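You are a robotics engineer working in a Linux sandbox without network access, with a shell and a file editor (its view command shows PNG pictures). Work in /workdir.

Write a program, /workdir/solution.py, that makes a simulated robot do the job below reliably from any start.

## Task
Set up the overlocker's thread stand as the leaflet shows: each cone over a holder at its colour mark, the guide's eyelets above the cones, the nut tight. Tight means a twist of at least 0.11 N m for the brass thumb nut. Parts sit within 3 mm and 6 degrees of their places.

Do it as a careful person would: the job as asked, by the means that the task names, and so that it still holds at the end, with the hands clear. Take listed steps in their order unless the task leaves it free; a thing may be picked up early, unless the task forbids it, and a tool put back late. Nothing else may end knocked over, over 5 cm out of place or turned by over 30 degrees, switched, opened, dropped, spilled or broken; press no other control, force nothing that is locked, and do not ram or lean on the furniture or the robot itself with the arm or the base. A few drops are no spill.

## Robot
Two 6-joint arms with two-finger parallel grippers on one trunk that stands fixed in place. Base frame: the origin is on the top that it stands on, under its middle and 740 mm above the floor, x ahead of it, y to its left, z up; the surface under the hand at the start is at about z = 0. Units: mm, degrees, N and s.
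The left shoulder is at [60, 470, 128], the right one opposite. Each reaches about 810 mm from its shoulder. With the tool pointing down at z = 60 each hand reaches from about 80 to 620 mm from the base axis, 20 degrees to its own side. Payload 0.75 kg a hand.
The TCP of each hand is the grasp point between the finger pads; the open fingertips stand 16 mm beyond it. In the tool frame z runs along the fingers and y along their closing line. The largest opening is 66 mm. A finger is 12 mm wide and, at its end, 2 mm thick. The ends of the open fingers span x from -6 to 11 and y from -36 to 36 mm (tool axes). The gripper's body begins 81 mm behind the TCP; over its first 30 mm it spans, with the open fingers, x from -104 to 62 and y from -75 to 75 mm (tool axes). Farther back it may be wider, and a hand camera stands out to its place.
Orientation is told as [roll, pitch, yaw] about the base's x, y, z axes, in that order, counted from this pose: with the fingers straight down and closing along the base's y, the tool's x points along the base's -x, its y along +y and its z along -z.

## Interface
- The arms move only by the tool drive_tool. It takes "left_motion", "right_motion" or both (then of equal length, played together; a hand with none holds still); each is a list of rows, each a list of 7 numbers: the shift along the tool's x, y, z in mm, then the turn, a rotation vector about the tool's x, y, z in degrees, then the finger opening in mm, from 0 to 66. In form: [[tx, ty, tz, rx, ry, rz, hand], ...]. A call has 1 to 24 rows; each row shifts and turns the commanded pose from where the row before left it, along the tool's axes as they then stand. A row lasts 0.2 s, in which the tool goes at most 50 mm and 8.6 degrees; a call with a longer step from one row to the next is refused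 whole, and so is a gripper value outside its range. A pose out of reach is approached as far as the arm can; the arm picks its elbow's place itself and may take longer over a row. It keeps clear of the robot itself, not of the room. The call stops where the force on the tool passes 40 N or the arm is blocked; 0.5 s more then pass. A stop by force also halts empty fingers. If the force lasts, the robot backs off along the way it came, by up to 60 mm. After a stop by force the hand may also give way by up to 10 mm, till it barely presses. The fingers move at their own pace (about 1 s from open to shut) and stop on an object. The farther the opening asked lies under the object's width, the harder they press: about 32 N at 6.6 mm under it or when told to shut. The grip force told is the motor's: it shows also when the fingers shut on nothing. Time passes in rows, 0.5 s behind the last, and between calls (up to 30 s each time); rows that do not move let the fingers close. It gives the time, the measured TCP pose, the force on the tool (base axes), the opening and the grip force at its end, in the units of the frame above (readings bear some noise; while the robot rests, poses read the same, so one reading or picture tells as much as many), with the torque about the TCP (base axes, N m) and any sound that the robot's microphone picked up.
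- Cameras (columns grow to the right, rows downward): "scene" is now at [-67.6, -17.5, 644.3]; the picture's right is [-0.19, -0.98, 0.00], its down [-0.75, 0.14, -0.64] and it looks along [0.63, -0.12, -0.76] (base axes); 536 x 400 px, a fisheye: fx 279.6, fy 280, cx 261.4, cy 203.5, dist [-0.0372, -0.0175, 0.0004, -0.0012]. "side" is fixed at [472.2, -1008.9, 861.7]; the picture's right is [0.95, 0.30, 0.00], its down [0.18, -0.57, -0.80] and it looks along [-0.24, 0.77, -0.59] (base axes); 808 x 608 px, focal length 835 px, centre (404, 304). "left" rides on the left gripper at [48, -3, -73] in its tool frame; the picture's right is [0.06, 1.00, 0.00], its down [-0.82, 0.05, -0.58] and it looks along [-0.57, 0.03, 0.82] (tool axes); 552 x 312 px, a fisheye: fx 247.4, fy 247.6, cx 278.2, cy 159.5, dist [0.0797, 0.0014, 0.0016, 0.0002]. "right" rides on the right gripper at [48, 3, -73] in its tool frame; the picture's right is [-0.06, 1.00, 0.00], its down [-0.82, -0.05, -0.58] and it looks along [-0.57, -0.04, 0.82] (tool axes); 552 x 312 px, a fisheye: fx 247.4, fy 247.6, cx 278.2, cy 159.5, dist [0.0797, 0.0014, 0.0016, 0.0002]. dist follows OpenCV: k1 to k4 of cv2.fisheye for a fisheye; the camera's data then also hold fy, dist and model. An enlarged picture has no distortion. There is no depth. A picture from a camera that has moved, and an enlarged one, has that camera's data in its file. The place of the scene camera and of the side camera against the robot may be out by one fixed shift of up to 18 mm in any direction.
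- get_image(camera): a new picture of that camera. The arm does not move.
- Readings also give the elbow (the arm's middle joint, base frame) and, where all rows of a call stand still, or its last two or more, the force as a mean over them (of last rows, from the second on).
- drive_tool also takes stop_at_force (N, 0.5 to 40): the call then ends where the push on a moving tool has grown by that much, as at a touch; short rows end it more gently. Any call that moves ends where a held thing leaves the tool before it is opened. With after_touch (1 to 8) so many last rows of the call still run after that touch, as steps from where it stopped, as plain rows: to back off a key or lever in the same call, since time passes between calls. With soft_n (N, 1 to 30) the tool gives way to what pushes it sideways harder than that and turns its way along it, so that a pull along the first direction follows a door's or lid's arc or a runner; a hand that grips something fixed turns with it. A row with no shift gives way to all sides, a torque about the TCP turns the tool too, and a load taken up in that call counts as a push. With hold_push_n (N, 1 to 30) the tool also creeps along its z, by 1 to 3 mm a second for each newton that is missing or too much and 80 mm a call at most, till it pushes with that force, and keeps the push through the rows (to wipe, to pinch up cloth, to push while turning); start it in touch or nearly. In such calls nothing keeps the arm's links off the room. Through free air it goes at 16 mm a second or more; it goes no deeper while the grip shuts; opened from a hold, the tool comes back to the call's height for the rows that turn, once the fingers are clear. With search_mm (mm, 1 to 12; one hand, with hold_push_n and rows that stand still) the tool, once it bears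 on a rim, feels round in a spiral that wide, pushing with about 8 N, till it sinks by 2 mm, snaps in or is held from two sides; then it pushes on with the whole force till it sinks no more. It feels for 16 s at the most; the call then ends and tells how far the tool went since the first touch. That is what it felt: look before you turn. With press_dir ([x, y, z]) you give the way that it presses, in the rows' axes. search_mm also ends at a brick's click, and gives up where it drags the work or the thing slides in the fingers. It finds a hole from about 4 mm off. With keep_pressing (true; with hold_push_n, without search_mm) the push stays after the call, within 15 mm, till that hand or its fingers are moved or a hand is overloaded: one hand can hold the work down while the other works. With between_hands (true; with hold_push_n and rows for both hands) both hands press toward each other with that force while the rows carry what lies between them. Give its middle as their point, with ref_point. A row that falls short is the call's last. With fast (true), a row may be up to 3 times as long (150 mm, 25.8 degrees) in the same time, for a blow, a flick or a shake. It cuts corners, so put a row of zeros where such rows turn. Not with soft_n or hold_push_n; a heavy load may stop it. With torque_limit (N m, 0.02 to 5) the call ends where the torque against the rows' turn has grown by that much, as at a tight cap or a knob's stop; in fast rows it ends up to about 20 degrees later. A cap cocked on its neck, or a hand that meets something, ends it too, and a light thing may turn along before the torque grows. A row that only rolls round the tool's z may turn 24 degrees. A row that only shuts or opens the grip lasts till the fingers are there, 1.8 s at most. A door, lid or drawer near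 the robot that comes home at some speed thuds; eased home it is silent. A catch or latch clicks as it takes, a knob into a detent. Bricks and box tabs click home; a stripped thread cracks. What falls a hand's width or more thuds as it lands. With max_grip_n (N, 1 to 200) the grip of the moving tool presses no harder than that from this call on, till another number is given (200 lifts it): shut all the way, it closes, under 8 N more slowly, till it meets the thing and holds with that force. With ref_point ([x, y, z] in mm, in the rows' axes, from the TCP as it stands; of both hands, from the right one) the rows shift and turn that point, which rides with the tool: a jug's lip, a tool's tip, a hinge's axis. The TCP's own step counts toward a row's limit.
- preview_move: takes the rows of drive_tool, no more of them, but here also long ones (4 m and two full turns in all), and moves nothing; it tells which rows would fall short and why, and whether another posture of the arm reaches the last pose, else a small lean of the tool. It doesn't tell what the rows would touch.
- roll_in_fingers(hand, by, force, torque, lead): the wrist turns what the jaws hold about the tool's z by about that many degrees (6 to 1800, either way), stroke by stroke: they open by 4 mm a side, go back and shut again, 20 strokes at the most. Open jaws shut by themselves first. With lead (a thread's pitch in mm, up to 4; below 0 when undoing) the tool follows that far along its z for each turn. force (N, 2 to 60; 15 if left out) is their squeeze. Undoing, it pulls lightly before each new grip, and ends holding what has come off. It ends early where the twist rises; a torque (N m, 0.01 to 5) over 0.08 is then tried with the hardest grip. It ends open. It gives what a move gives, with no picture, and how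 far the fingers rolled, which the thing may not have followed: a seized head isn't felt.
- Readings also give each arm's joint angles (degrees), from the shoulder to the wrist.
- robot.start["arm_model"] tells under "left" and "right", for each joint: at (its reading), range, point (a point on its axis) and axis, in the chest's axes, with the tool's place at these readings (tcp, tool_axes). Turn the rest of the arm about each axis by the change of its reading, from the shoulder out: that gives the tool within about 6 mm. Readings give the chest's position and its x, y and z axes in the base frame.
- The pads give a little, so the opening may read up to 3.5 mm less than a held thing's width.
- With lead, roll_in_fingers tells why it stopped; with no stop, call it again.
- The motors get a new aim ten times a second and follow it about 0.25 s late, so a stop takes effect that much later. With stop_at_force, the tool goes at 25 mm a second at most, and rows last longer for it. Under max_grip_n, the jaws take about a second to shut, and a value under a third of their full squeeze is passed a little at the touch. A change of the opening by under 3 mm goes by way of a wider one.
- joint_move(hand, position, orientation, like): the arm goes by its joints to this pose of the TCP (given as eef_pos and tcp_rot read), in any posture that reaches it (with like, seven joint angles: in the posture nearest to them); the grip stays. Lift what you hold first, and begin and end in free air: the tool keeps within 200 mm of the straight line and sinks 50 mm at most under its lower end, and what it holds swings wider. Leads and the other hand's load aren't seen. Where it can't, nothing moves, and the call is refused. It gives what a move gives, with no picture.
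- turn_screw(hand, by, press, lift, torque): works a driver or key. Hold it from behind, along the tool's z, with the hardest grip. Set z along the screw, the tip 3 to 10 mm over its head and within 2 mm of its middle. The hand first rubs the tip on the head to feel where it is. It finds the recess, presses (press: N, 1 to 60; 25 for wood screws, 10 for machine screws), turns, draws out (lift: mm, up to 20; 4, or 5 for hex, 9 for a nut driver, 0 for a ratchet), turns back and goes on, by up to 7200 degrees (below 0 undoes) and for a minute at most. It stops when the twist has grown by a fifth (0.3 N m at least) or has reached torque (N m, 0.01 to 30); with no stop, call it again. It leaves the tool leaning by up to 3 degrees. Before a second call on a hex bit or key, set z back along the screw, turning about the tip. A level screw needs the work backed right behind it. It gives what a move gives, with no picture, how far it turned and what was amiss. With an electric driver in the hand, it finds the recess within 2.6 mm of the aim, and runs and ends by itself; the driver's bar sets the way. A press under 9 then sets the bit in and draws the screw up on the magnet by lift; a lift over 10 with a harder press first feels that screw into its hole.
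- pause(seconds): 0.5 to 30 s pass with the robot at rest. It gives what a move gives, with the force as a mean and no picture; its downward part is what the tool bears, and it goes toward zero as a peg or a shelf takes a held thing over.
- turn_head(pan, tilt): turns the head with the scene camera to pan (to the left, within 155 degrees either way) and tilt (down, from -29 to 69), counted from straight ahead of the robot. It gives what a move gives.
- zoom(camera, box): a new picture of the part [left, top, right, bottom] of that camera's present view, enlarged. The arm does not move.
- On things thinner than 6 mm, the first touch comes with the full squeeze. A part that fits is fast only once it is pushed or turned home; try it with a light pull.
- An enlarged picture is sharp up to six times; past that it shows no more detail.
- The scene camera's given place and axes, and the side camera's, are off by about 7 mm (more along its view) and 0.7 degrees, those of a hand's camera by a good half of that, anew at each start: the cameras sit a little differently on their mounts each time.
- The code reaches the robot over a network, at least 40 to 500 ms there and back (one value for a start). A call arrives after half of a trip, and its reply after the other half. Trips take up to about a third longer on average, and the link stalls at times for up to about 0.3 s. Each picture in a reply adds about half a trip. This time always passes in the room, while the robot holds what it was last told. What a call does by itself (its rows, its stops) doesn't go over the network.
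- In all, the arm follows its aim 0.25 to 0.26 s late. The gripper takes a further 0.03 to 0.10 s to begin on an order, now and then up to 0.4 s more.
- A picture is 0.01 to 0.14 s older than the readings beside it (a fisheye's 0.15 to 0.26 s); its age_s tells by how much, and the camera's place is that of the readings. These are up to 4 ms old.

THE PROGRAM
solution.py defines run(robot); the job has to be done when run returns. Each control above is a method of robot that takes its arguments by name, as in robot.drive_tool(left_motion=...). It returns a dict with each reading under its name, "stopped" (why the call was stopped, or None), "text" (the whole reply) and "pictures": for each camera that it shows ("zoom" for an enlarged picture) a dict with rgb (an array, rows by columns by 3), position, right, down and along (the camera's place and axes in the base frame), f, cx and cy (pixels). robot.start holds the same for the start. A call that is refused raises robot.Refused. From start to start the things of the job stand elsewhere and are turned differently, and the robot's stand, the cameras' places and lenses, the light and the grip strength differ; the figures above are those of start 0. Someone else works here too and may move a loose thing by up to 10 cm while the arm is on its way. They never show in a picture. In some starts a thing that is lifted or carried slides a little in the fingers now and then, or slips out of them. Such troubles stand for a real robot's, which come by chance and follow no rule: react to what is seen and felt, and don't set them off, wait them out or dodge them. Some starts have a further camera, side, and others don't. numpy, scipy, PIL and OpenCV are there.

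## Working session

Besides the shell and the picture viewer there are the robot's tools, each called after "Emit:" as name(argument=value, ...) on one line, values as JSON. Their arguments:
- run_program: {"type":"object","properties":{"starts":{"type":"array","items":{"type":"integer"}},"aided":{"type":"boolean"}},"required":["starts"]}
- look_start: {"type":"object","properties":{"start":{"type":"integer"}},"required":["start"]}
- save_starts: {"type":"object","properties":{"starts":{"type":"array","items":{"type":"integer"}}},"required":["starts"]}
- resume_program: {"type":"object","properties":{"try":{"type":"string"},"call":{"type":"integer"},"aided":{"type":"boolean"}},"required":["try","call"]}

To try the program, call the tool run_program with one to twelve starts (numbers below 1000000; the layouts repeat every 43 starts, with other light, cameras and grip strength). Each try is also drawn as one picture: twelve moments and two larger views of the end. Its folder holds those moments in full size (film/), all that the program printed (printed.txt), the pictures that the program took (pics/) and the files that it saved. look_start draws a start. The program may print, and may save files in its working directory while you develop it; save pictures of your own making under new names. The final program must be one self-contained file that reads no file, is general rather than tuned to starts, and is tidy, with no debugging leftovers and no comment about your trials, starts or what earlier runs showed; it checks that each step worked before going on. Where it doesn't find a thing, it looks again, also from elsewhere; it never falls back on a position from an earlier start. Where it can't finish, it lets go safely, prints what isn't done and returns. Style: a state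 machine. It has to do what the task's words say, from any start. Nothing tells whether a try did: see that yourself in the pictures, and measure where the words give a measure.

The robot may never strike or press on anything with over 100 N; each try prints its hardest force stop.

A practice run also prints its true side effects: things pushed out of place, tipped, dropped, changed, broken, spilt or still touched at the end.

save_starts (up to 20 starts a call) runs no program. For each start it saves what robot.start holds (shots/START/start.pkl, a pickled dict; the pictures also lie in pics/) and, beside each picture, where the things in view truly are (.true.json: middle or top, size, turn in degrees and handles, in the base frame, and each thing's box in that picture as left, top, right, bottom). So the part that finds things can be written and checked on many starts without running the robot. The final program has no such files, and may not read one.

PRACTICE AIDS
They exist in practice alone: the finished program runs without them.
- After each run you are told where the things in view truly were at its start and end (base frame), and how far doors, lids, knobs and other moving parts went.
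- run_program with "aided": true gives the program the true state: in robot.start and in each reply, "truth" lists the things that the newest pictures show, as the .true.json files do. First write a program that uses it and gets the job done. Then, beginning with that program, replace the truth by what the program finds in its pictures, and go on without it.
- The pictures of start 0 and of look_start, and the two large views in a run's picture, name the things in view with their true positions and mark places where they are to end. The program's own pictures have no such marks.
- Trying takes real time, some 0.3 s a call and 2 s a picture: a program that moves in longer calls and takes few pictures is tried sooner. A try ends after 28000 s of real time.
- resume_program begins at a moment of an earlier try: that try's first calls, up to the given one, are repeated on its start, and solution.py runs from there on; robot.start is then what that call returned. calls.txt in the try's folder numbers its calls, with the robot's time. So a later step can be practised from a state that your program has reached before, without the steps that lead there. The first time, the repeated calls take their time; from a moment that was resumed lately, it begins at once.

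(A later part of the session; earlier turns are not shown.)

Emit:
run_program(starts=[179,180,181,182,183,184,185,186,187,188,189,190])

```text
start 179: the program ran to its end; ended at 1505 s after 852 calls; force stops 0; side effects: none; picture: runs/053_start179/film.png
truly, at the start (base frame, mm): white cone holder middle [201.0, 244.0, 20.0], turned 17.0 degrees; white cone holder middle [215.0, 339.0, 20.0], turned -66.0 degrees; white cone holder middle [337.0, 301.0, 20.0], turned -120.0 degrees; white cone holder middle [319.0, 449.0, 20.0], turned -98.0 degrees; yellow thread cone middle [265.0, -274.0, 55.0], turned 28.0 degrees; teal thread cone middle [189.0, -166.0, 55.0], turned 112.0 degrees; black thread cone middle [102.0, -241.0, 55.0], turned 78.0 degrees; red thread cone middle [448.0, -202.0, 55.0], turned 81.0 degrees; silver lower mast middle [440.0, 385.0, 59.0], turned -90.0 degrees; black upper mast middle [440.0, 315.0, 53.0], turned -90.0 degrees; grey thread guide middle [472.0, 41.0, 7.0], turned -84.0 degrees; brass thumb nut middle [501.0, 233.0, 6.0], turned 41.0 degrees
truly, at the end (base frame, mm): white cone holder middle [294.0, -67.0, 36.0], turned 7.0 degrees; white cone holder middle [295.0, 89.0, 36.0], turned -83.0 degrees; white cone holder middle [295.0, 11.0, 36.0], turned -136.0 degrees; white cone holder middle [294.0, 167.0, 36.0], turned -146.0 degrees; yellow thread cone middle [295.0, 167.0, 71.0], turned 56.0 degrees; teal thread cone middle [295.0, 89.0, 71.0], turned -128.0 degrees; black thread cone middle [294.0, 12.0, 71.0], turned 83.0 degrees; red thread cone middle [294.0, -68.0, 71.0], turned 103.0 degrees; silver lower mast middle [355.0, 50.0, 71.0], turned -93.0 degrees; black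 upper mast middle [355.0, 50.0, 155.0], turned -90.0 degrees; grey thread guide middle [326.0, 49.0, 183.0], turned -90.0 degrees; brass thumb nut middle [355.0, 50.0, 196.0], turned -12.0 degrees
#278 carry: stopped in row 9 (right hand): the held thing left the tool; the commanded pose is now the measured one
#370 fetch: the black cone is not where it was
#389 fetch: stopped in row 6 (right hand): the held thing left the tool; the commanded pose is now the measured one
#852 The thread stand is set up.
#852 end t1505 calls 852 seated 12 troubles {'carry': 1, 'fetch': 2}

start 180: the program ran to its end; ended at 1473 s after 773 calls; force stops 0; side effects: none; picture: runs/053_start180/film.png
truly, at the start (base frame, mm): white cone holder middle [144.0, 41.0, 20.0], turned 35.0 degrees; white cone holder middle [168.0, 185.0, 20.0], turned 174.0 degrees; white cone holder middle [301.0, 177.0, 20.0], turned 147.0 degrees; white cone holder middle [228.0, 342.0, 20.0], turned -46.0 degrees; yellow thread cone middle [430.0, -345.0, 55.0], turned -143.0 degrees; teal thread cone middle [131.0, -304.0, 55.0], turned -99.0 degrees; black thread cone middle [187.0, -402.0, 55.0], turned -164.0 degrees; red thread cone middle [339.0, -346.0, 55.0], turned 75.0 degrees; silver lower mast middle [390.0, 285.0, 59.0], turned -90.0 degrees; black upper mast middle [390.0, 215.0, 53.0], turned -90.0 degrees; grey thread guide middle [434.0, -139.0, 7.0], turned -93.0 degrees; brass thumb nut middle [487.0, 65.0, 6.0], turned 101.0 degrees
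truly, at the end (base frame, mm): white cone holder middle [245.0, -168.0, 36.0], turned 13.0 degrees; white cone holder middle [245.0, -11.0, 36.0], turned 177.0 degrees; white cone holder middle [245.0, -89.0, 36.0], turned 144.0 degrees; white cone holder middle [245.0, 66.0, 36.0], turned -89.0 degrees; yellow thread cone middle [244.0, 66.0, 71.0], turned -87.0 degrees; teal thread cone middle [245.0, -12.0, 71.0], turned -95.0 degrees; black thread cone middle [244.0, -91.0, 71.0], turned -128.0 degrees; red thread cone middle [245.0, -167.0, 71.0], turned 111.0 degrees; silver lower mast middle [305.0, -50.0, 71.0], turned -88.0 degrees; black upper mast middle [305.0, -50.0, 155.0], turned -87.0 degrees; grey thread guide middle [276.0, -50.0, 183.0], turned -90.0 degrees; brass thumb nut middle [305.0, -50.0, 196.0], turned 54.0 degrees
#442 carry: stopped in row 10 (right hand): the held thing left the tool; the commanded pose is now the measured one
#466 fetch: the guide has slid till the fingers hold only its tip
#773 The thread stand is set up.
#773 end t1473 calls 773 seated 12 troubles {'carry': 1, 'fetch': 1}

start 181: the program ran to its end; ended at 1142 s after 729 calls; force stops 0; side effects: none; picture: runs/053_start181/film.png
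truly, at the start (base frame, mm): white cone holder middle [156.0, 155.0, 20.0], turned 47.0 degrees; white cone holder middle [55.0, 206.0, 20.0], turned 144.0 degrees; white cone holder middle [380.0, 77.0, 20.0], turned 170.0 degrees; white cone holder middle [299.0, 234.0, 20.0], turned -106.0 degrees; yellow thread cone middle [290.0, -468.0, 55.0], turned -91.0 degrees; teal thread cone middle [35.0, -281.0, 55.0], turned -178.0 degrees; black thread cone middle [202.0, -522.0, 55.0], turned 169.0 degrees; red thread cone middle [204.0, -320.0, 55.0], turned -75.0 degrees; silver lower mast middle [390.0, 235.0, 59.0], turned -90.0 degrees; black upper mast middle [390.0, 165.0, 53.0], turned -90.0 degrees; grey thread guide middle [411.0, -153.0, 7.0], turned -81.0 degrees; brass thumb nut middle [412.0, 19.0, 6.0], turned -62.0 degrees; leaflet middle [609.0, -60.0, 133.0], turned -90.0 degrees
truly, at the end (base frame, mm): white cone holder middle [245.0, -217.0, 36.0], turned 4.0 degrees; white cone holder middle [245.0, 17.0, 36.0], turned 170.0 degrees; white cone holder middle [246.0, -138.0, 36.0], turned 173.0 degrees; white cone holder middle [245.0, -60.0, 36.0], turned -138.0 degrees; yellow thread cone middle [245.0, 16.0, 71.0], turned -22.0 degrees; teal thread cone middle [245.0, -59.0, 71.0], turned 148.0 degrees; black thread cone middle [245.0, -139.0, 71.0], turned -106.0 degrees; red thread cone middle [244.0, -217.0, 71.0], turned -67.0 degrees; silver lower mast middle [305.0, -100.0, 71.0], turned -88.0 degrees; black upper mast middle [305.0, -100.0, 155.0], turned -88.0 degrees; grey thread guide middle [275.0, -100.0, 183.0], turned -90.0 degrees; brass thumb nut middle [305.0, -100.0, 196.0], turned -106.0 degrees
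#729 The thread stand is set up.
#729 end t1142 calls 729 seated 12 troubles {}

start 182: the program ran to its end; ended at 1310 s after 708 calls; force stops 0; side effects: none; picture: runs/053_start182/film.png
truly, at the start (base frame, mm): white cone holder middle [116.0, 207.0, 20.0], turned -166.0 degrees; white cone holder middle [20.0, 279.0, 20.0], turned 44.0 degrees; white cone holder middle [353.0, 153.0, 20.0], turned -165.0 degrees; white cone holder middle [263.0, 286.0, 20.0], turned 55.0 degrees; yellow thread cone middle [237.0, -304.0, 55.0], turned -62.0 degrees; teal thread cone middle [48.0, -194.0, 55.0], turned -4.0 degrees; black thread cone middle [41.0, -295.0, 55.0], turned -155.0 degrees; red thread cone middle [359.0, -270.0, 55.0], turned -49.0 degrees; silver lower mast middle [340.0, 335.0, 59.0], turned -90.0 degrees; black upper mast middle [340.0, 265.0, 53.0], turned -90.0 degrees; grey thread guide middle [348.0, -71.0, 7.0], turned -82.0 degrees; brass thumb nut middle [424.0, 172.0, 6.0], turned -145.0 degrees; leaflet middle [519.0, -83.0, 133.0], turned -90.0 degrees
truly, at the end (base frame, mm): white cone holder middle [196.0, -39.0, 36.0], turned -177.0 degrees; white cone holder middle [195.0, 39.0, 36.0], turned 74.0 degrees; white cone holder middle [195.0, -117.0, 36.0], turned -177.0 degrees; white cone holder middle [195.0, 116.0, 36.0], turned 13.0 degrees; yellow thread cone middle [195.0, 116.0, 71.0], turned -29.0 degrees; teal thread cone middle [194.0, 39.0, 71.0], turned -22.0 degrees; black thread cone middle [195.0, -40.0, 71.0], turned -179.0 degrees; red thread cone middle [194.0, -117.0, 71.0], turned -14.0 degrees; silver lower mast middle [255.0, 0.0, 71.0], turned -93.0 degrees; black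 upper mast middle [255.0, 0.0, 155.0], turned -89.0 degrees; grey thread guide middle [226.0, 0.0, 183.0], turned -90.0 degrees; brass thumb nut middle [255.0, 0.0, 196.0], turned -178.0 degrees
#708 The thread stand is set up.
#708 end t1310 calls 708 seated 12 troubles {}

start 183: the program ran to its end; ended at 1166 s after 737 calls; force stops 0; side effects: none; picture: runs/053_start183/film.png
truly, at the start (base frame, mm): white cone holder middle [245.0, 255.0, 20.0], turned -166.0 degrees; white cone holder middle [45.0, 268.0, 20.0], turned -79.0 degrees; white cone holder middle [331.0, 282.0, 20.0], turned -116.0 degrees; white cone holder middle [335.0, 360.0, 20.0], turned -130.0 degrees; yellow thread cone middle [432.0, -394.0, 55.0], turned -40.0 degrees; teal thread cone middle [139.0, -150.0, 55.0], turned -64.0 degrees; black thread cone middle [324.0, -370.0, 55.0], turned 140.0 degrees; red thread cone middle [413.0, -258.0, 55.0], turned -146.0 degrees; silver lower mast middle [440.0, 335.0, 59.0], turned -90.0 degrees; black upper mast middle [440.0, 265.0, 53.0], turned -90.0 degrees; grey thread guide middle [442.0, -41.0, 7.0], turned -94.0 degrees; brass thumb nut middle [419.0, 185.0, 6.0], turned 9.0 degrees; leaflet middle [630.0, -78.0, 133.0], turned -93.0 degrees
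truly, at the end (base frame, mm): white cone holder middle [295.0, -39.0, 36.0], turned -165.0 degrees; white cone holder middle [296.0, 117.0, 36.0], turned 7.0 degrees; white cone holder middle [295.0, 39.0, 36.0], turned -144.0 degrees; white cone holder middle [295.0, -117.0, 36.0], turned -162.0 degrees; yellow thread cone middle [295.0, 118.0, 71.0], turned 18.0 degrees; teal thread cone middle [295.0, 38.0, 71.0], turned -79.0 degrees; black thread cone middle [294.0, -39.0, 71.0], turned 180.0 degrees; red thread cone middle [295.0, -117.0, 71.0], turned -120.0 degrees; silver lower mast middle [355.0, 0.0, 71.0], turned -93.0 degrees; black upper mast middle [355.0, 0.0, 155.0], turned -92.0 degrees; grey thread guide middle [325.0, 0.0, 183.0], turned -90.0 degrees; brass thumb nut middle [355.0, 0.0, 196.0], turned -32.0 degrees
#144 fetch: the holder is not where it was
#737 The thread stand is set up.
#737 end t1166 calls 737 seated 12 troubles {'fetch': 1}

start 184: the program ran to its end; ended at 1824 s after 990 calls; force stops 0; side effects: none; picture: runs/053_start184/film.png
truly, at the start (base frame, mm): white cone holder middle [218.0, 81.0, 20.0], turned -142.0 degrees; white cone holder middle [222.0, 243.0, 20.0], turned -148.0 degrees; white cone holder middle [296.0, 91.0, 20.0], turned 3.0 degrees; white cone holder middle [333.0, 247.0, 20.0], turned -48.0 degrees; yellow thread cone middle [499.0, -540.0, 55.0], turned 42.0 degrees; teal thread cone middle [217.0, -360.0, 55.0], turned 55.0 degrees; black thread cone middle [202.0, -510.0, 55.0], turned -110.0 degrees; red thread cone middle [377.0, -431.0, 55.0], turned 118.0 degrees; silver lower mast middle [440.0, 185.0, 59.0], turned -90.0 degrees; black upper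 mast middle [440.0, 115.0, 53.0], turned -90.0 degrees; grey thread guide middle [449.0, -220.0, 7.0], turned -82.0 degrees; brass thumb nut middle [512.0, 65.0, 6.0], turned -43.0 degrees; leaflet middle [633.0, -241.0, 133.0], turned -87.0 degrees
truly, at the end (base frame, mm): white cone holder middle [295.0, -267.0, 36.0], turned -161.0 degrees; white cone holder middle [295.0, -33.0, 36.0], turned -158.0 degrees; white cone holder middle [295.0, -189.0, 36.0], turned -15.0 degrees; white cone holder middle [296.0, -111.0, 36.0], turned -77.0 degrees; yellow thread cone middle [294.0, -33.0, 71.0], turned 116.0 degrees; teal thread cone middle [295.0, -111.0, 71.0], turned 78.0 degrees; black thread cone middle [295.0, -189.0, 71.0], turned -12.0 degrees; red thread cone middle [295.0, -268.0, 71.0], turned 152.0 degrees; silver lower mast middle [355.0, -150.0, 71.0], turned -91.0 degrees; black upper mast middle [355.0, -150.0, 155.0], turned -91.0 degrees; grey thread guide middle [325.0, -149.0, 183.0], turned -90.0 degrees; brass thumb nut middle [355.0, -149.0, 196.0], turned 2.0 degrees
#225 carry: stopped in row 9 (left hand): the held thing left the tool; the commanded pose is now the measured one
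#650 check: the nut is not all the way down
#990 Not done: the nut is not tight
#990 end t1824 calls 990 seated 12 troubles {'carry': 1, 'check': 1}

start 185: the program ran to its end; ended at 1579 s after 853 calls; force stops 0; side effects: none; picture: runs/053_start185/film.png
truly, at the start (base frame, mm): white cone holder middle [120.0, 9.0, 20.0], turned 93.0 degrees; white cone holder middle [190.0, 108.0, 20.0], turned -2.0 degrees; white cone holder middle [355.0, 37.0, 20.0], turned -22.0 degrees; white cone holder middle [269.0, 202.0, 20.0], turned -115.0 degrees; yellow thread cone middle [434.0, -452.0, 55.0], turned -49.0 degrees; teal thread cone middle [167.0, -271.0, 55.0], turned 170.0 degrees; black thread cone middle [215.0, -308.0, 55.0], turned -48.0 degrees; red thread cone middle [343.0, -368.0, 55.0], turned 96.0 degrees; silver lower mast middle [440.0, 185.0, 59.0], turned -90.0 degrees; black upper mast middle [440.0, 115.0, 53.0], turned -90.0 degrees; grey thread guide middle [460.0, -180.0, 7.0], turned -86.0 degrees; brass thumb nut middle [474.0, -5.0, 6.0], turned -127.0 degrees; leaflet middle [634.0, -160.0, 133.0], turned -86.0 degrees
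truly, at the end (base frame, mm): white cone holder middle [295.0, -267.0, 36.0], turned 95.0 degrees; white cone holder middle [295.0, -189.0, 36.0], turned -29.0 degrees; white cone holder middle [295.0, -111.0, 36.0], turned -57.0 degrees; white cone holder middle [295.0, -33.0, 36.0], turned -112.0 degrees; yellow thread cone middle [295.0, -34.0, 71.0], turned 13.0 degrees; teal thread cone middle [294.0, -113.0, 71.0], turned 112.0 degrees; black thread cone middle [295.0, -190.0, 71.0], turned -44.0 degrees; red thread cone middle [294.0, -267.0, 71.0], turned 114.0 degrees; silver lower mast middle [355.0, -150.0, 71.0], turned -92.0 degrees; black upper mast middle [355.0, -150.0, 155.0], turned -88.0 degrees; grey thread guide middle [326.0, -150.0, 183.0], turned -90.0 degrees; brass thumb nut middle [355.0, -150.0, 196.0], turned 164.0 degrees
#197 fetch: the holder is not where it was
#853 The thread stand is set up.
#853 end t1579 calls 853 seated 12 troubles {'fetch': 1}

start 186: the program ran to its end; ended at 1333 s after 671 calls; force stops 0; side effects: none; picture: runs/053_start186/film.png
truly, at the start (base frame, mm): white cone holder middle [158.0, 231.0, 20.0], turned -52.0 degrees; white cone holder middle [244.0, 288.0, 20.0], turned 41.0 degrees; white cone holder middle [324.0, 251.0, 20.0], turned -35.0 degrees; white cone holder middle [346.0, 355.0, 20.0], turned 5.0 degrees; yellow thread cone middle [440.0, -340.0, 55.0], turned 28.0 degrees; teal thread cone middle [148.0, -186.0, 55.0], turned 12.0 degrees; black thread cone middle [95.0, -309.0, 55.0], turned -152.0 degrees; red thread cone middle [466.0, -232.0, 55.0], turned 41.0 degrees; silver lower mast middle [440.0, 335.0, 59.0], turned -90.0 degrees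; black upper mast middle [440.0, 265.0, 53.0], turned -90.0 degrees; grey thread guide middle [438.0, -38.0, 7.0], turned -87.0 degrees; brass thumb nut middle [527.0, 227.0, 6.0], turned -32.0 degrees
truly, at the end (base frame, mm): white cone holder middle [295.0, 117.0, 36.0], turned -41.0 degrees; white cone holder middle [295.0, 39.0, 36.0], turned 25.0 degrees; white cone holder middle [295.0, -39.0, 36.0], turned -44.0 degrees; white cone holder middle [295.0, -117.0, 36.0], turned -56.0 degrees; yellow thread cone middle [295.0, 118.0, 71.0], turned 77.0 degrees; teal thread cone middle [294.0, 39.0, 71.0], turned 2.0 degrees; black thread cone middle [294.0, -41.0, 71.0], turned -164.0 degrees; red thread cone middle [296.0, -116.0, 71.0], turned 69.0 degrees; silver lower mast middle [355.0, 0.0, 71.0], turned -93.0 degrees; black upper mast middle [355.0, 0.0, 155.0], turned -90.0 degrees; grey thread guide middle [326.0, 0.0, 183.0], turned -90.0 degrees; brass thumb nut middle [355.0, 0.0, 196.0], turned -95.0 degrees
#671 The thread stand is set up.
#671 end t1332 calls 671 seated 12 troubles {}

start 187: the program ran to its end; ended at 1150 s after 723 calls; force stops 0; side effects: none; picture: runs/053_start187/film.png
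truly, at the start (base frame, mm): white cone holder middle [232.0, 222.0, 20.0], turned -152.0 degrees; white cone holder middle [208.0, 307.0, 20.0], turned 61.0 degrees; white cone holder middle [334.0, 244.0, 20.0], turned -96.0 degrees; white cone holder middle [363.0, 318.0, 20.0], turned -60.0 degrees; yellow thread cone middle [286.0, -324.0, 55.0], turned 138.0 degrees; teal thread cone middle [174.0, -163.0, 55.0], turned 8.0 degrees; black thread cone middle [113.0, -301.0, 55.0], turned 50.0 degrees; red thread cone middle [426.0, -248.0, 55.0], turned -103.0 degrees; silver lower mast middle [440.0, 335.0, 59.0], turned -90.0 degrees; black upper mast middle [440.0, 265.0, 53.0], turned -90.0 degrees; grey thread guide middle [446.0, 22.0, 7.0], turned -89.0 degrees; brass thumb nut middle [426.0, 199.0, 6.0], turned -106.0 degrees
truly, at the end (base frame, mm): white cone holder middle [295.0, -39.0, 36.0], turned -149.0 degrees; white cone holder middle [295.0, 117.0, 36.0], turned 55.0 degrees; white cone holder middle [295.0, -117.0, 36.0], turned -112.0 degrees; white cone holder middle [294.0, 39.0, 36.0], turned -110.0 degrees; yellow thread cone middle [294.0, 119.0, 71.0], turned 172.0 degrees; teal thread cone middle [294.0, 39.0, 71.0], turned 1.0 degrees; black thread cone middle [294.0, -40.0, 71.0], turned 39.0 degrees; red thread cone middle [293.0, -117.0, 71.0], turned -77.0 degrees; silver lower mast middle [355.0, 0.0, 71.0], turned -90.0 degrees; black upper mast middle [355.0, 0.0, 155.0], turned -90.0 degrees; grey thread guide middle [325.0, 0.0, 183.0], turned -90.0 degrees; brass thumb nut middle [355.0, 0.0, 196.0], turned -106.0 degrees
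#69 fetch: the holder is not where it was
#723 The thread stand is set up.
#723 end t1150 calls 723 seated 12 troubles {'fetch': 1}

start 188: the program ran to its end; ended at 1206 s after 733 calls; force stops 0; side effects: none; picture: runs/053_start188/film.png
truly, at the start (base frame, mm): white cone holder middle [188.0, 221.0, 20.0], turned -80.0 degrees; white cone holder middle [118.0, 307.0, 20.0], turned -60.0 degrees; white cone holder middle [269.0, 369.0, 20.0], turned 90.0 degrees; white cone holder middle [348.0, 422.0, 20.0], turned 134.0 degrees; yellow thread cone middle [320.0, -315.0, 55.0], turned -18.0 degrees; teal thread cone middle [143.0, -56.0, 55.0], turned 166.0 degrees; black thread cone middle [174.0, -290.0, 55.0], turned -81.0 degrees; red thread cone middle [409.0, -192.0, 55.0], turned -88.0 degrees; silver lower mast middle [440.0, 435.0, 59.0], turned -90.0 degrees; black upper mast middle [440.0, 365.0, 53.0], turned -90.0 degrees; grey thread guide middle [466.0, -11.0, 7.0], turned -80.0 degrees; brass thumb nut middle [436.0, 174.0, 6.0], turned 116.0 degrees
truly, at the end (base frame, mm): white cone holder middle [295.0, -18.0, 36.0], turned -84.0 degrees; white cone holder middle [296.0, 139.0, 36.0], turned -32.0 degrees; white cone holder middle [295.0, 61.0, 36.0], turned 70.0 degrees; white cone holder middle [295.0, 218.0, 36.0], turned 23.0 degrees; yellow thread cone middle [295.0, 217.0, 71.0], turned 62.0 degrees; teal thread cone middle [295.0, 140.0, 71.0], turned -164.0 degrees; black thread cone middle [295.0, 59.0, 71.0], turned -72.0 degrees; red thread cone middle [295.0, -17.0, 71.0], turned -65.0 degrees; silver lower mast middle [355.0, 100.0, 71.0], turned -90.0 degrees; black upper mast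 middle [355.0, 100.0, 155.0], turned -86.0 degrees; grey thread guide middle [325.0, 100.0, 183.0], turned -91.0 degrees; brass thumb nut middle [355.0, 100.0, 196.0], turned 59.0 degrees
#733 The thread stand is set up.
#733 end t1206 calls 733 seated 12 troubles {}

start 189: the program ran to its end; ended at 1142 s after 729 calls; force stops 0; side effects: none; picture: runs/053_start189/film.png
truly, at the start (base frame, mm): white cone holder middle [239.0, 261.0, 20.0], turned -12.0 degrees; white cone holder middle [227.0, 400.0, 20.0], turned -56.0 degrees; white cone holder middle [337.0, 178.0, 20.0], turned -24.0 degrees; white cone holder middle [323.0, 261.0, 20.0], turned -152.0 degrees; yellow thread cone middle [391.0, -409.0, 55.0], turned -57.0 degrees; teal thread cone middle [182.0, -169.0, 55.0], turned 163.0 degrees; black thread cone middle [100.0, -329.0, 55.0], turned 63.0 degrees; red thread cone middle [374.0, -295.0, 55.0], turned -21.0 degrees; silver lower mast middle [440.0, 285.0, 59.0], turned -90.0 degrees; black upper mast middle [440.0, 215.0, 53.0], turned -90.0 degrees; grey thread guide middle [451.0, -22.0, 7.0], turned -94.0 degrees; brass thumb nut middle [494.0, 166.0, 6.0], turned -62.0 degrees; leaflet middle [650.0, -56.0, 133.0], turned -96.0 degrees
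truly, at the end (base frame, mm): white cone holder middle [295.0, 68.0, 36.0], turned -23.0 degrees; white cone holder middle [296.0, -11.0, 36.0], turned -97.0 degrees; white cone holder middle [295.0, -167.0, 36.0], turned 12.0 degrees; white cone holder middle [295.0, -90.0, 36.0], turned -166.0 degrees; yellow thread cone middle [295.0, 66.0, 71.0], turned -2.0 degrees; teal thread cone middle [296.0, -12.0, 71.0], turned 157.0 degrees; black thread cone middle [295.0, -89.0, 71.0], turned 17.0 degrees; red thread cone middle [296.0, -166.0, 71.0], turned 2.0 degrees; silver lower mast middle [355.0, -50.0, 71.0], turned -92.0 degrees; black upper mast middle [355.0, -50.0, 155.0], turned -90.0 degrees; grey thread guide middle [326.0, -50.0, 183.0], turned -90.0 degrees; brass thumb nut middle [355.0, -50.0, 196.0], turned 173.0 degrees
#729 The thread stand is set up.
#729 end t1142 calls 729 seated 12 troubles {}

start 190: the program ran to its end; ended at 1292 s after 729 calls; force stops 0; side effects: none; picture: runs/053_start190/film.png
truly, at the start (base frame, mm): white cone holder middle [121.0, 81.0, 20.0], turned 143.0 degrees; white cone holder middle [243.0, 183.0, 20.0], turned 42.0 degrees; white cone holder middle [385.0, 164.0, 20.0], turned -117.0 degrees; white cone holder middle [323.0, 283.0, 20.0], turned -61.0 degrees; yellow thread cone middle [422.0, -408.0, 55.0], turned 30.0 degrees; teal thread cone middle [159.0, -183.0, 55.0], turned -77.0 degrees; black thread cone middle [104.0, -300.0, 55.0], turned 143.0 degrees; red thread cone middle [293.0, -337.0, 55.0], turned 56.0 degrees; silver lower mast middle [440.0, 285.0, 59.0], turned -90.0 degrees; black upper mast middle [440.0, 215.0, 53.0], turned -90.0 degrees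; grey thread guide middle [470.0, -106.0, 7.0], turned -95.0 degrees; brass thumb nut middle [452.0, 120.0, 6.0], turned -67.0 degrees; leaflet middle [636.0, -94.0, 133.0], turned -90.0 degrees
truly, at the end (base frame, mm): white cone holder middle [295.0, -166.0, 36.0], turned 116.0 degrees; white cone holder middle [294.0, -89.0, 36.0], turned 48.0 degrees; white cone holder middle [295.0, 67.0, 36.0], turned 176.0 degrees; white cone holder middle [295.0, -11.0, 36.0], turned -102.0 degrees; yellow thread cone middle [295.0, 67.0, 71.0], turned 87.0 degrees; teal thread cone middle [294.0, -11.0, 71.0], turned -84.0 degrees; black thread cone middle [294.0, -89.0, 71.0], turned 130.0 degrees; red thread cone middle [295.0, -168.0, 71.0], turned 80.0 degrees; silver lower mast middle [355.0, -50.0, 71.0], turned -93.0 degrees; black upper mast middle [355.0, -50.0, 155.0], turned -89.0 degrees; grey thread guide middle [325.0, -50.0, 183.0], turned -90.0 degrees; brass thumb nut middle [355.0, -50.0, 196.0], turned -161.0 degrees
#137 fetch: the holder is not where it was
#729 The thread stand is set up.
#729 end t1292 calls 729 seated 12 troubles {'fetch': 1}
```

```bash
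cd /workdir; awk '/fetch NUT/,0' runs/053_start184/log.txt | cut -c1-150 | head -120; echo ......; awk '/^#4[4-9][0-9] /,/^#5[0-9][0-9] /' runs/053_start180/log.txt | awk '/fetch GUIDE/,/release/' | cut -c1-170 | head -32
```

```text
#210 t344 r493 fetch NUT left lean 12 turn -64 from [504.  63.   0.] to [ 170. -125.    0.] RELAY axis [0. 0. 1.] -> [0. 0. 1.] pinch [0.  0.  9.5]
   move#213 l 3 [498.  74.  73.] err [0.  0.  0.4] slack 36 g 66.1
   find#215 sNUT 0.87 n156 [-1.56  0.37 -0.8   0.12  0.03 -0.01]
   move#216 l 2 [503.  63.  27.] err [ 2.9 -1.1  1.5] slack 35 g 45.9
   creep True calls 5 [ 4.07 -2.11  9.52] -> [ 0.06 -0.34  3.36]
   lower 3.4 [502.7  63.   20.4] F [ 4.2 -3.   4. ] g 45.9
   move#224 l 1 [503.  63.  52.] err [ 1.1 -0.6  0.1] slack 29 g 22.7
#224 t373 r531 carry
   !! 225 drive_tool stopped in row 9 (left hand): the held thing left the tool; the commanded pose is now the measured one []
PRINT carry: stopped in row 9 (left hand): the held thing left the tool; the commanded pose is now the measured one
#225 t376 r538 recover
   move#231 l 1 [476.  44. 155.] err [1.3 0.4 1.2] slack 9 g 16.0
   move#232 l 1 [470.  54. 185.] err [ 1.3 -0.9  2.4] slack 9 g 65.8
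#232 t386 r547 survey
   move#233 l 3 [295. 520. 250.] err [1.1 0.6 2. ] slack 197 g 65.8
#235 t392 r554 take_stock
   scene finds#237 NUT [(0.95, 464.0, 39.0, 0.0, 5)]
#237 t392 r560 choose
#237 t392 r561 fetch NUT left lean 8 turn -37 from [464.  39.   0.] to [170. -75.   0.] RELAY axis [0. 0. 1.] -> [0. 0. 1.] pinch [0.  0.  9.5]
   move#240 l 3 [458.  43.  74.] err [ 0.1 -0.6  3. ] slack 28 g 65.8
   find#242 sNUT 0.88 n158 [-1.    0.54 -0.39  0.2   0.22  0.02]
   move#243 l 2 [464.  38.  27.] err [-1.4  0.7 -1. ] slack 35 g 45.9
   creep True calls 4 [-0.36 -0.37  7.  ] -> [ 0.89 -0.67  2.51]
   lower 2.5 [463.3  38.   20.4] F [ 4.6 -3.3  4.8] g 45.9
   move#250 l 1 [463.  38.  52.] err [-0.8  0.1 -2.1] slack 28 g 22.4
#250 t418 r584 carry
   move#251 l 3 [170. -76.  35.] err [-0.   0.5 -0.3] slack 73 g 22.1
#251 t425 r594 align
   find#253 sNUT 0.86 n96 [ 0.13 -0.24 -0.63  0.15  0.14 -0.  ]
   stand True [ 0.22 -0.38 -0.38  0.03 -0.04  0.02]
#255 t429 r603 set_down
   move#256 l 1 [170. -76.  26.] err [ 0.   0.4 -1.3] slack 76 g 22.1
   lower 6.0 [ 0.59  0.2   0.55 -0.12 -0.23 -0.16] F [-1.4  9.6  6.8] g 22.1
   lower 6.0 [ 0.65  0.12  0.55 -0.12 -0.23 -0.16] F [-3.4 16.3  6.5] g 22.1
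#258 t434 r612 release
   move#261 l 1 [170. -73.  42.] err [ 0.1 -0.8  0.6] slack 74 g 38.1
   move#262 l 1 [169. -68.  77.] err [ 0.3 -0.9  0.5] slack 69 g 66.1
#262 t440 r619 survey
   move#264 l 3 [295. 520. 250.] err [ 0.7 -0.7  1.9] slack 200 g 66.1
#266 t450 r629 take_stock
#267 t450 r632 choose
#267 t450 r632 fetch cyellow right lean 0 turn 34 from [ 494. -542.    0.] to [287. -36.  16.] 
   move#269 r 3 [ 497. -543.  150.] err [-0.1  0.2 -1.6] slack 103 g 65.8
   find#271 scyellow 1.00 n314 [-2.    1.14  1.06  0.18 -0.07 -0.84]
   move#272 r 2 [ 497. -541.  103.] err [1.3 0.2 0.3] slack 123 g 65.8
   creep True calls 2 [2.05 0.13 8.34] -> [0.05 0.55 0.49]
   lower 0.5 [ 496.  -540.2   94.3] F [-2.8 -0.4  3. ] g 65.8
   move#277 r 1 [ 496. -540.  126.] err [-0.6  0.  -3.7] slack 112 g 44.5
#277 t468 r649 carry
   move#279 r 3 [288. -33. 183.] err [ 1.8  1.2 -1.8] slack 42 g 44.5
#279 t477 r663 align
   find#281 scyellow 0.93 n277 [ 0.23  0.23 -0.13  0.21 -0.17 -1.26]
   stand True [-0.55 -0.35  0.33  0.01  0.05  0.03]
#283 t481 r674 insert
   move#284 r 1 [288. -33. 183.] err [-0.1 -0.2 -2.6] slack 42 g 44.5
   move#285 r 1 [288. -34. 176.] err [ 0.7  0.1 -1. ] slack 48 g 44.5
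   creep True calls 6 [1.22 0.6  6.07] -> [0.32 0.7  3.67]
   lower 11.7 [-0.89 -1.06 66.5  -0.45  0.64  0.17] F [ -8.7 -15.4  -4.9] g 44.5
   move#293 r 1 [288. -33. 115.] err [-0.3  0.5 -0.1] slack 71 g 44.5
   creep True calls 8 [0.11 1.44 5.94] -> [-0.3   0.52  0.02]
   lower 1.0 [-0.01  0.6  16.02  0.14 -0.17 -0.23] F [3.6 7.3 8.2] g 44.5
#302 t508 r709 release
   move#305 r 1 [287. -33. 129.] err [-0.  -2.  -0.1] slack 65 g 60.5
   move#306 r 1 [287. -35. 165.] err [-1.4 -1.8  3.6] slack 50 g 65.5
#306 t515 r717 check
   find#308 scyellow 1.00 n287 [-0.53  0.59  0.07  0.06 -0.12 -2.27]
   move#309 r 3 [ 295. -520.  250.] err [-1.9  0.5 -0.4] slack 200 g 65.5
   HEAD#312 yellow cone 0.98 n291 [-0.36 -0.32 -0.01 -0.02 -0.15 28.62]
#312 t523 r728 take_stock
#313 t523 r730 choose
#313 t523 r730 fetch cteal right lean 0 turn 86 from [ 211. -364.    0.] to [ 287. -114.   16.] 
   move#315 r 3 [ 213. -362.  150.] err [1.7 0.7 2.1] slack 306 g 65.5
   find#317 scteal 1.00 n316 [-1.26  0.21 -0.07  0.25  0.04 -0.76]
   move#318 r 2 [ 214. -361.  102.] err [2.  0.3 2. ] slack 345 g 65.5
   creep True calls 3 [ 3.38  1.16 10.08] -> [-0.38  0.24  1.66]
   lower 1.7 [ 212.2 -361.2   93.9] F [-2.4  1.2  7.7] g 65.5
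   move#324 r 1 [ 212. -361.  125.] err [-0.8 -0.5 -0.2] slack 326 g 44.5
#324 t543 r747 carry
   move#325 r 3 [ 289. -111.  183.] err [-0.5 -1.6 -1. ] slack 101 g 44.5
#325 t549 r754 align
   find#327 scteal 0.87 n263 [ 0.35  0.44 -0.58  0.3  -0.16  0.87]
   stand True [-0.28  0.28  0.13  0.02  0.03  0.01]
#329 t553 r763 insert
   move#330 r 1 [ 289. -111.  183.] err [-1.  -1.6 -2. ] slack 101 g 44.5
   move#331 r 1 [ 288. -112.  176.] err [-0.  -0.2 -1.7] slack 107 g 44.5
   creep True calls 1 [0.19 0.03 5.36] -> [ 0.47 -0.09  0.84]
   lower 8.8 [ 0.62 -0.72 67.41 -0.75 -0.06 -0.27] F [-3.6 -2.5  1.5] g 44.5
   move#334 r 1 [ 289. -111.  115.] err [ 0.2 -0.7  1.2] slack 132 g 44.5
   creep True calls 3 [0.72 0.08 7.22] -> [ 0.16 -0.21  1.3 ]
   lower 2.3 [ 0.35  0.91 16.21  0.25 -0.05  0.02] F [ 0.7 -0.9  7.2] g 44.5
#338 t568 r781 release
   move#341 r 1 [ 289. -111.  129.] err [-0.2 -0.4  0.4] slack 125 g 60.5
   move#342 r 1 [ 289. -111.  166.] err [0.4 0.1 0.7] slack 108 g 65.5
#342 t574 r787 check
   find#344 scteal 0.99 n284 [ 0.54  1.05  0.38  0.24 -0.02 -3.22]
   move#345 r 3 [ 295. -520.  250.] err [-0.8 -0.7  0.8] slack 198 g 65.5
   HEAD#348 teal cone 0.99 n295 [  1.13  -0.09  -0.16   0.01  -0.23 -29.15]
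#348 t582 r798 take_stock
#349 t582 r800 choose
#349 t582 r800 fetch cblack right lean 0 turn 14 from [ 196. -513.    0.] to [ 288. -192.   16.] 
   move#351 r 3 [ 198. -516.  150.] err [-0.2 -1.7  1. ] slack 334 g 65.5
   find#353 scblack 1.00 n314 [-1.14  0.54  0.04  0.24 -0.15 -1.53]
   move#354 r 2 [ 200. -515.  102.] err [1.  0.6 0.1] slack 379 g 65.5
   creep True calls 2 [3.12 0.06 8.29] -> [ 0.09 -0.5   2.38]
   lower 2.4 [ 197.5 -514.    94.1] F [ 0.5 -2.1  4.3] g 65.5
   move#359 r 1 [ 197. -514.  126.] err [-1.   0.  -0.3] slack 357 g 44.2
#359 t600 r815 carry
   move#361 r 3 [ 289. -190.  184.] err [-0.9  1.2 -1.8] slack 156 g 43.7
#361 t609 r827 align
   find#363 scblack 0.87 n259 [-0.16  0.41 -1.24  0.3  -0.17 -1.63]
   stand True [-0.18  0.05 -0.22  0.01  0.02  0.02]
#365 t612 r835 insert
   move#366 r 1 [ 289. -190.  185.] err [ 0.1 -0.2 -1.2] slack 155 g 43.7
   move#367 r 1 [ 289. -190.  178.] err [-0.1  0.6 -1.5] slack 162 g 43.7
   creep True calls 4 [0.21 0.82 5.53] -> [0.12 0.1  1.51]
   lower 9.5 [-0.27  0.15 66.36 -0.27  1.11  0.18] F [-3.9 -4.2  0.1] g 43.7
   move#373 r 1 [ 289. -189.  117.] err [ 0.6  0.9 -1. ] slack 191 g 43.7
   creep True calls 7 [1.29 1.95 5.07] -> [-0.41  0.02  0.33]
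   lower 1.3 [-0.38  0.19 16.33  0.02  0.15 -0.42] F [2.7 3.7 9.6] g 43.7
#381 t636 r863 release
......
#453 t804 r1094 fetch GUIDE right lean 0 turn 90 from [ 448. -153.    0.] to [302. -54. 176.] 
   move#455 r 3 [ 448. -150.   74.] err [1.1 0.2 1. ] slack 77 g 65.7
   find#457 sGUIDE 0.89 n381 [-0.84  0.23 -2.31 -0.08  0.35  0.13]
   move#458 r 2 [ 449. -149.   25.] err [ 0.6  0.  -0.6] slack 92 g 37.8
   creep True calls 5 [2.02 1.18 7.3 ] -> [-0.35 -0.67  0.62]
   lower 0.6 [ 447.  -149.9   16.8] F [-1.8 -1.3  4.3] g 37.8
   move#466 r 1 [ 447. -150.   49.] err [-0.4  0.1 -2.9] slack 86 g 3.1
PRINT fetch: the guide has slid till the fingers hold only its tip
#466 t829 r1116 recover
   !! 467 joint_move stopped (right hand): the held thing left the tool; the commanded pose is now the measured one []
   move#472 r 1 [ 448. -149.   67.] err [-0.3  0.1 -1.9] slack 79 g 16.1
   move#473 r 1 [ 448. -149.   96.] err [ 0.4  0.4 -2. ] slack 69 g 66.0
#473 t839 r1124 survey
   move#474 r 3 [ 295. -520.  250.] err [1.1 1.9 0.2] slack 202 g 66.0
#476 t846 r1131 take_stock
   scene finds#477 GUIDE [(0.92, 448.0, -154.0, 0.0, -5)]
#477 t846 r1135 choose
#477 t846 r1135 fetch GUIDE right lean 10 turn 90 from [ 448. -154.    0.] to [302. -54. 176.] 
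   move#479 r 3 [ 447. -162.   74.] err [-0.2  1.6  1.4] slack 110 g 66.0
   find#481 sGUIDE 0.85 n366 [-0.57  0.3  -2.44  0.05  0.13  0.15]
   move#482 r 2 [ 449. -151.   25.] err [ 0.5  1.4 -0.6] slack 116 g 38.1
   creep True calls 2 [2.01 2.45 7.39] -> [-0.36 -0.59  0.88]
   lower 0.9 [ 446.9 -153.2   17.7] F [3.4 3.3 3.8] g 38.1
   move#487 r 1 [ 447. -153.   49.] err [-1.  -1.3 -5.2] slack 112 g 15.5
#487 t868 r1155 carry
   move#488 r 3 [280. -54. 239.] err [ 0.5  0.1 -3.8] slack 67 g 15.5
#488 t878 r1170 align
   find#490 sGUIDE 0.83 n244 [-0.26  0.36 -0.01  0.29  0.3  -0.15]
   stand True [-0.14  0.84 -0.06  0.08  0.07  0.01]
   find#494 mateguide 0.88 n178 [ 1.75 -0.03  0.26  0.29  0.16  0.37]
#494 t885 r1190 insert
   move#495 r 1 [302. -54. 239.] err [-0.5 -0.5  0. ] slack 56 g 15.5
```

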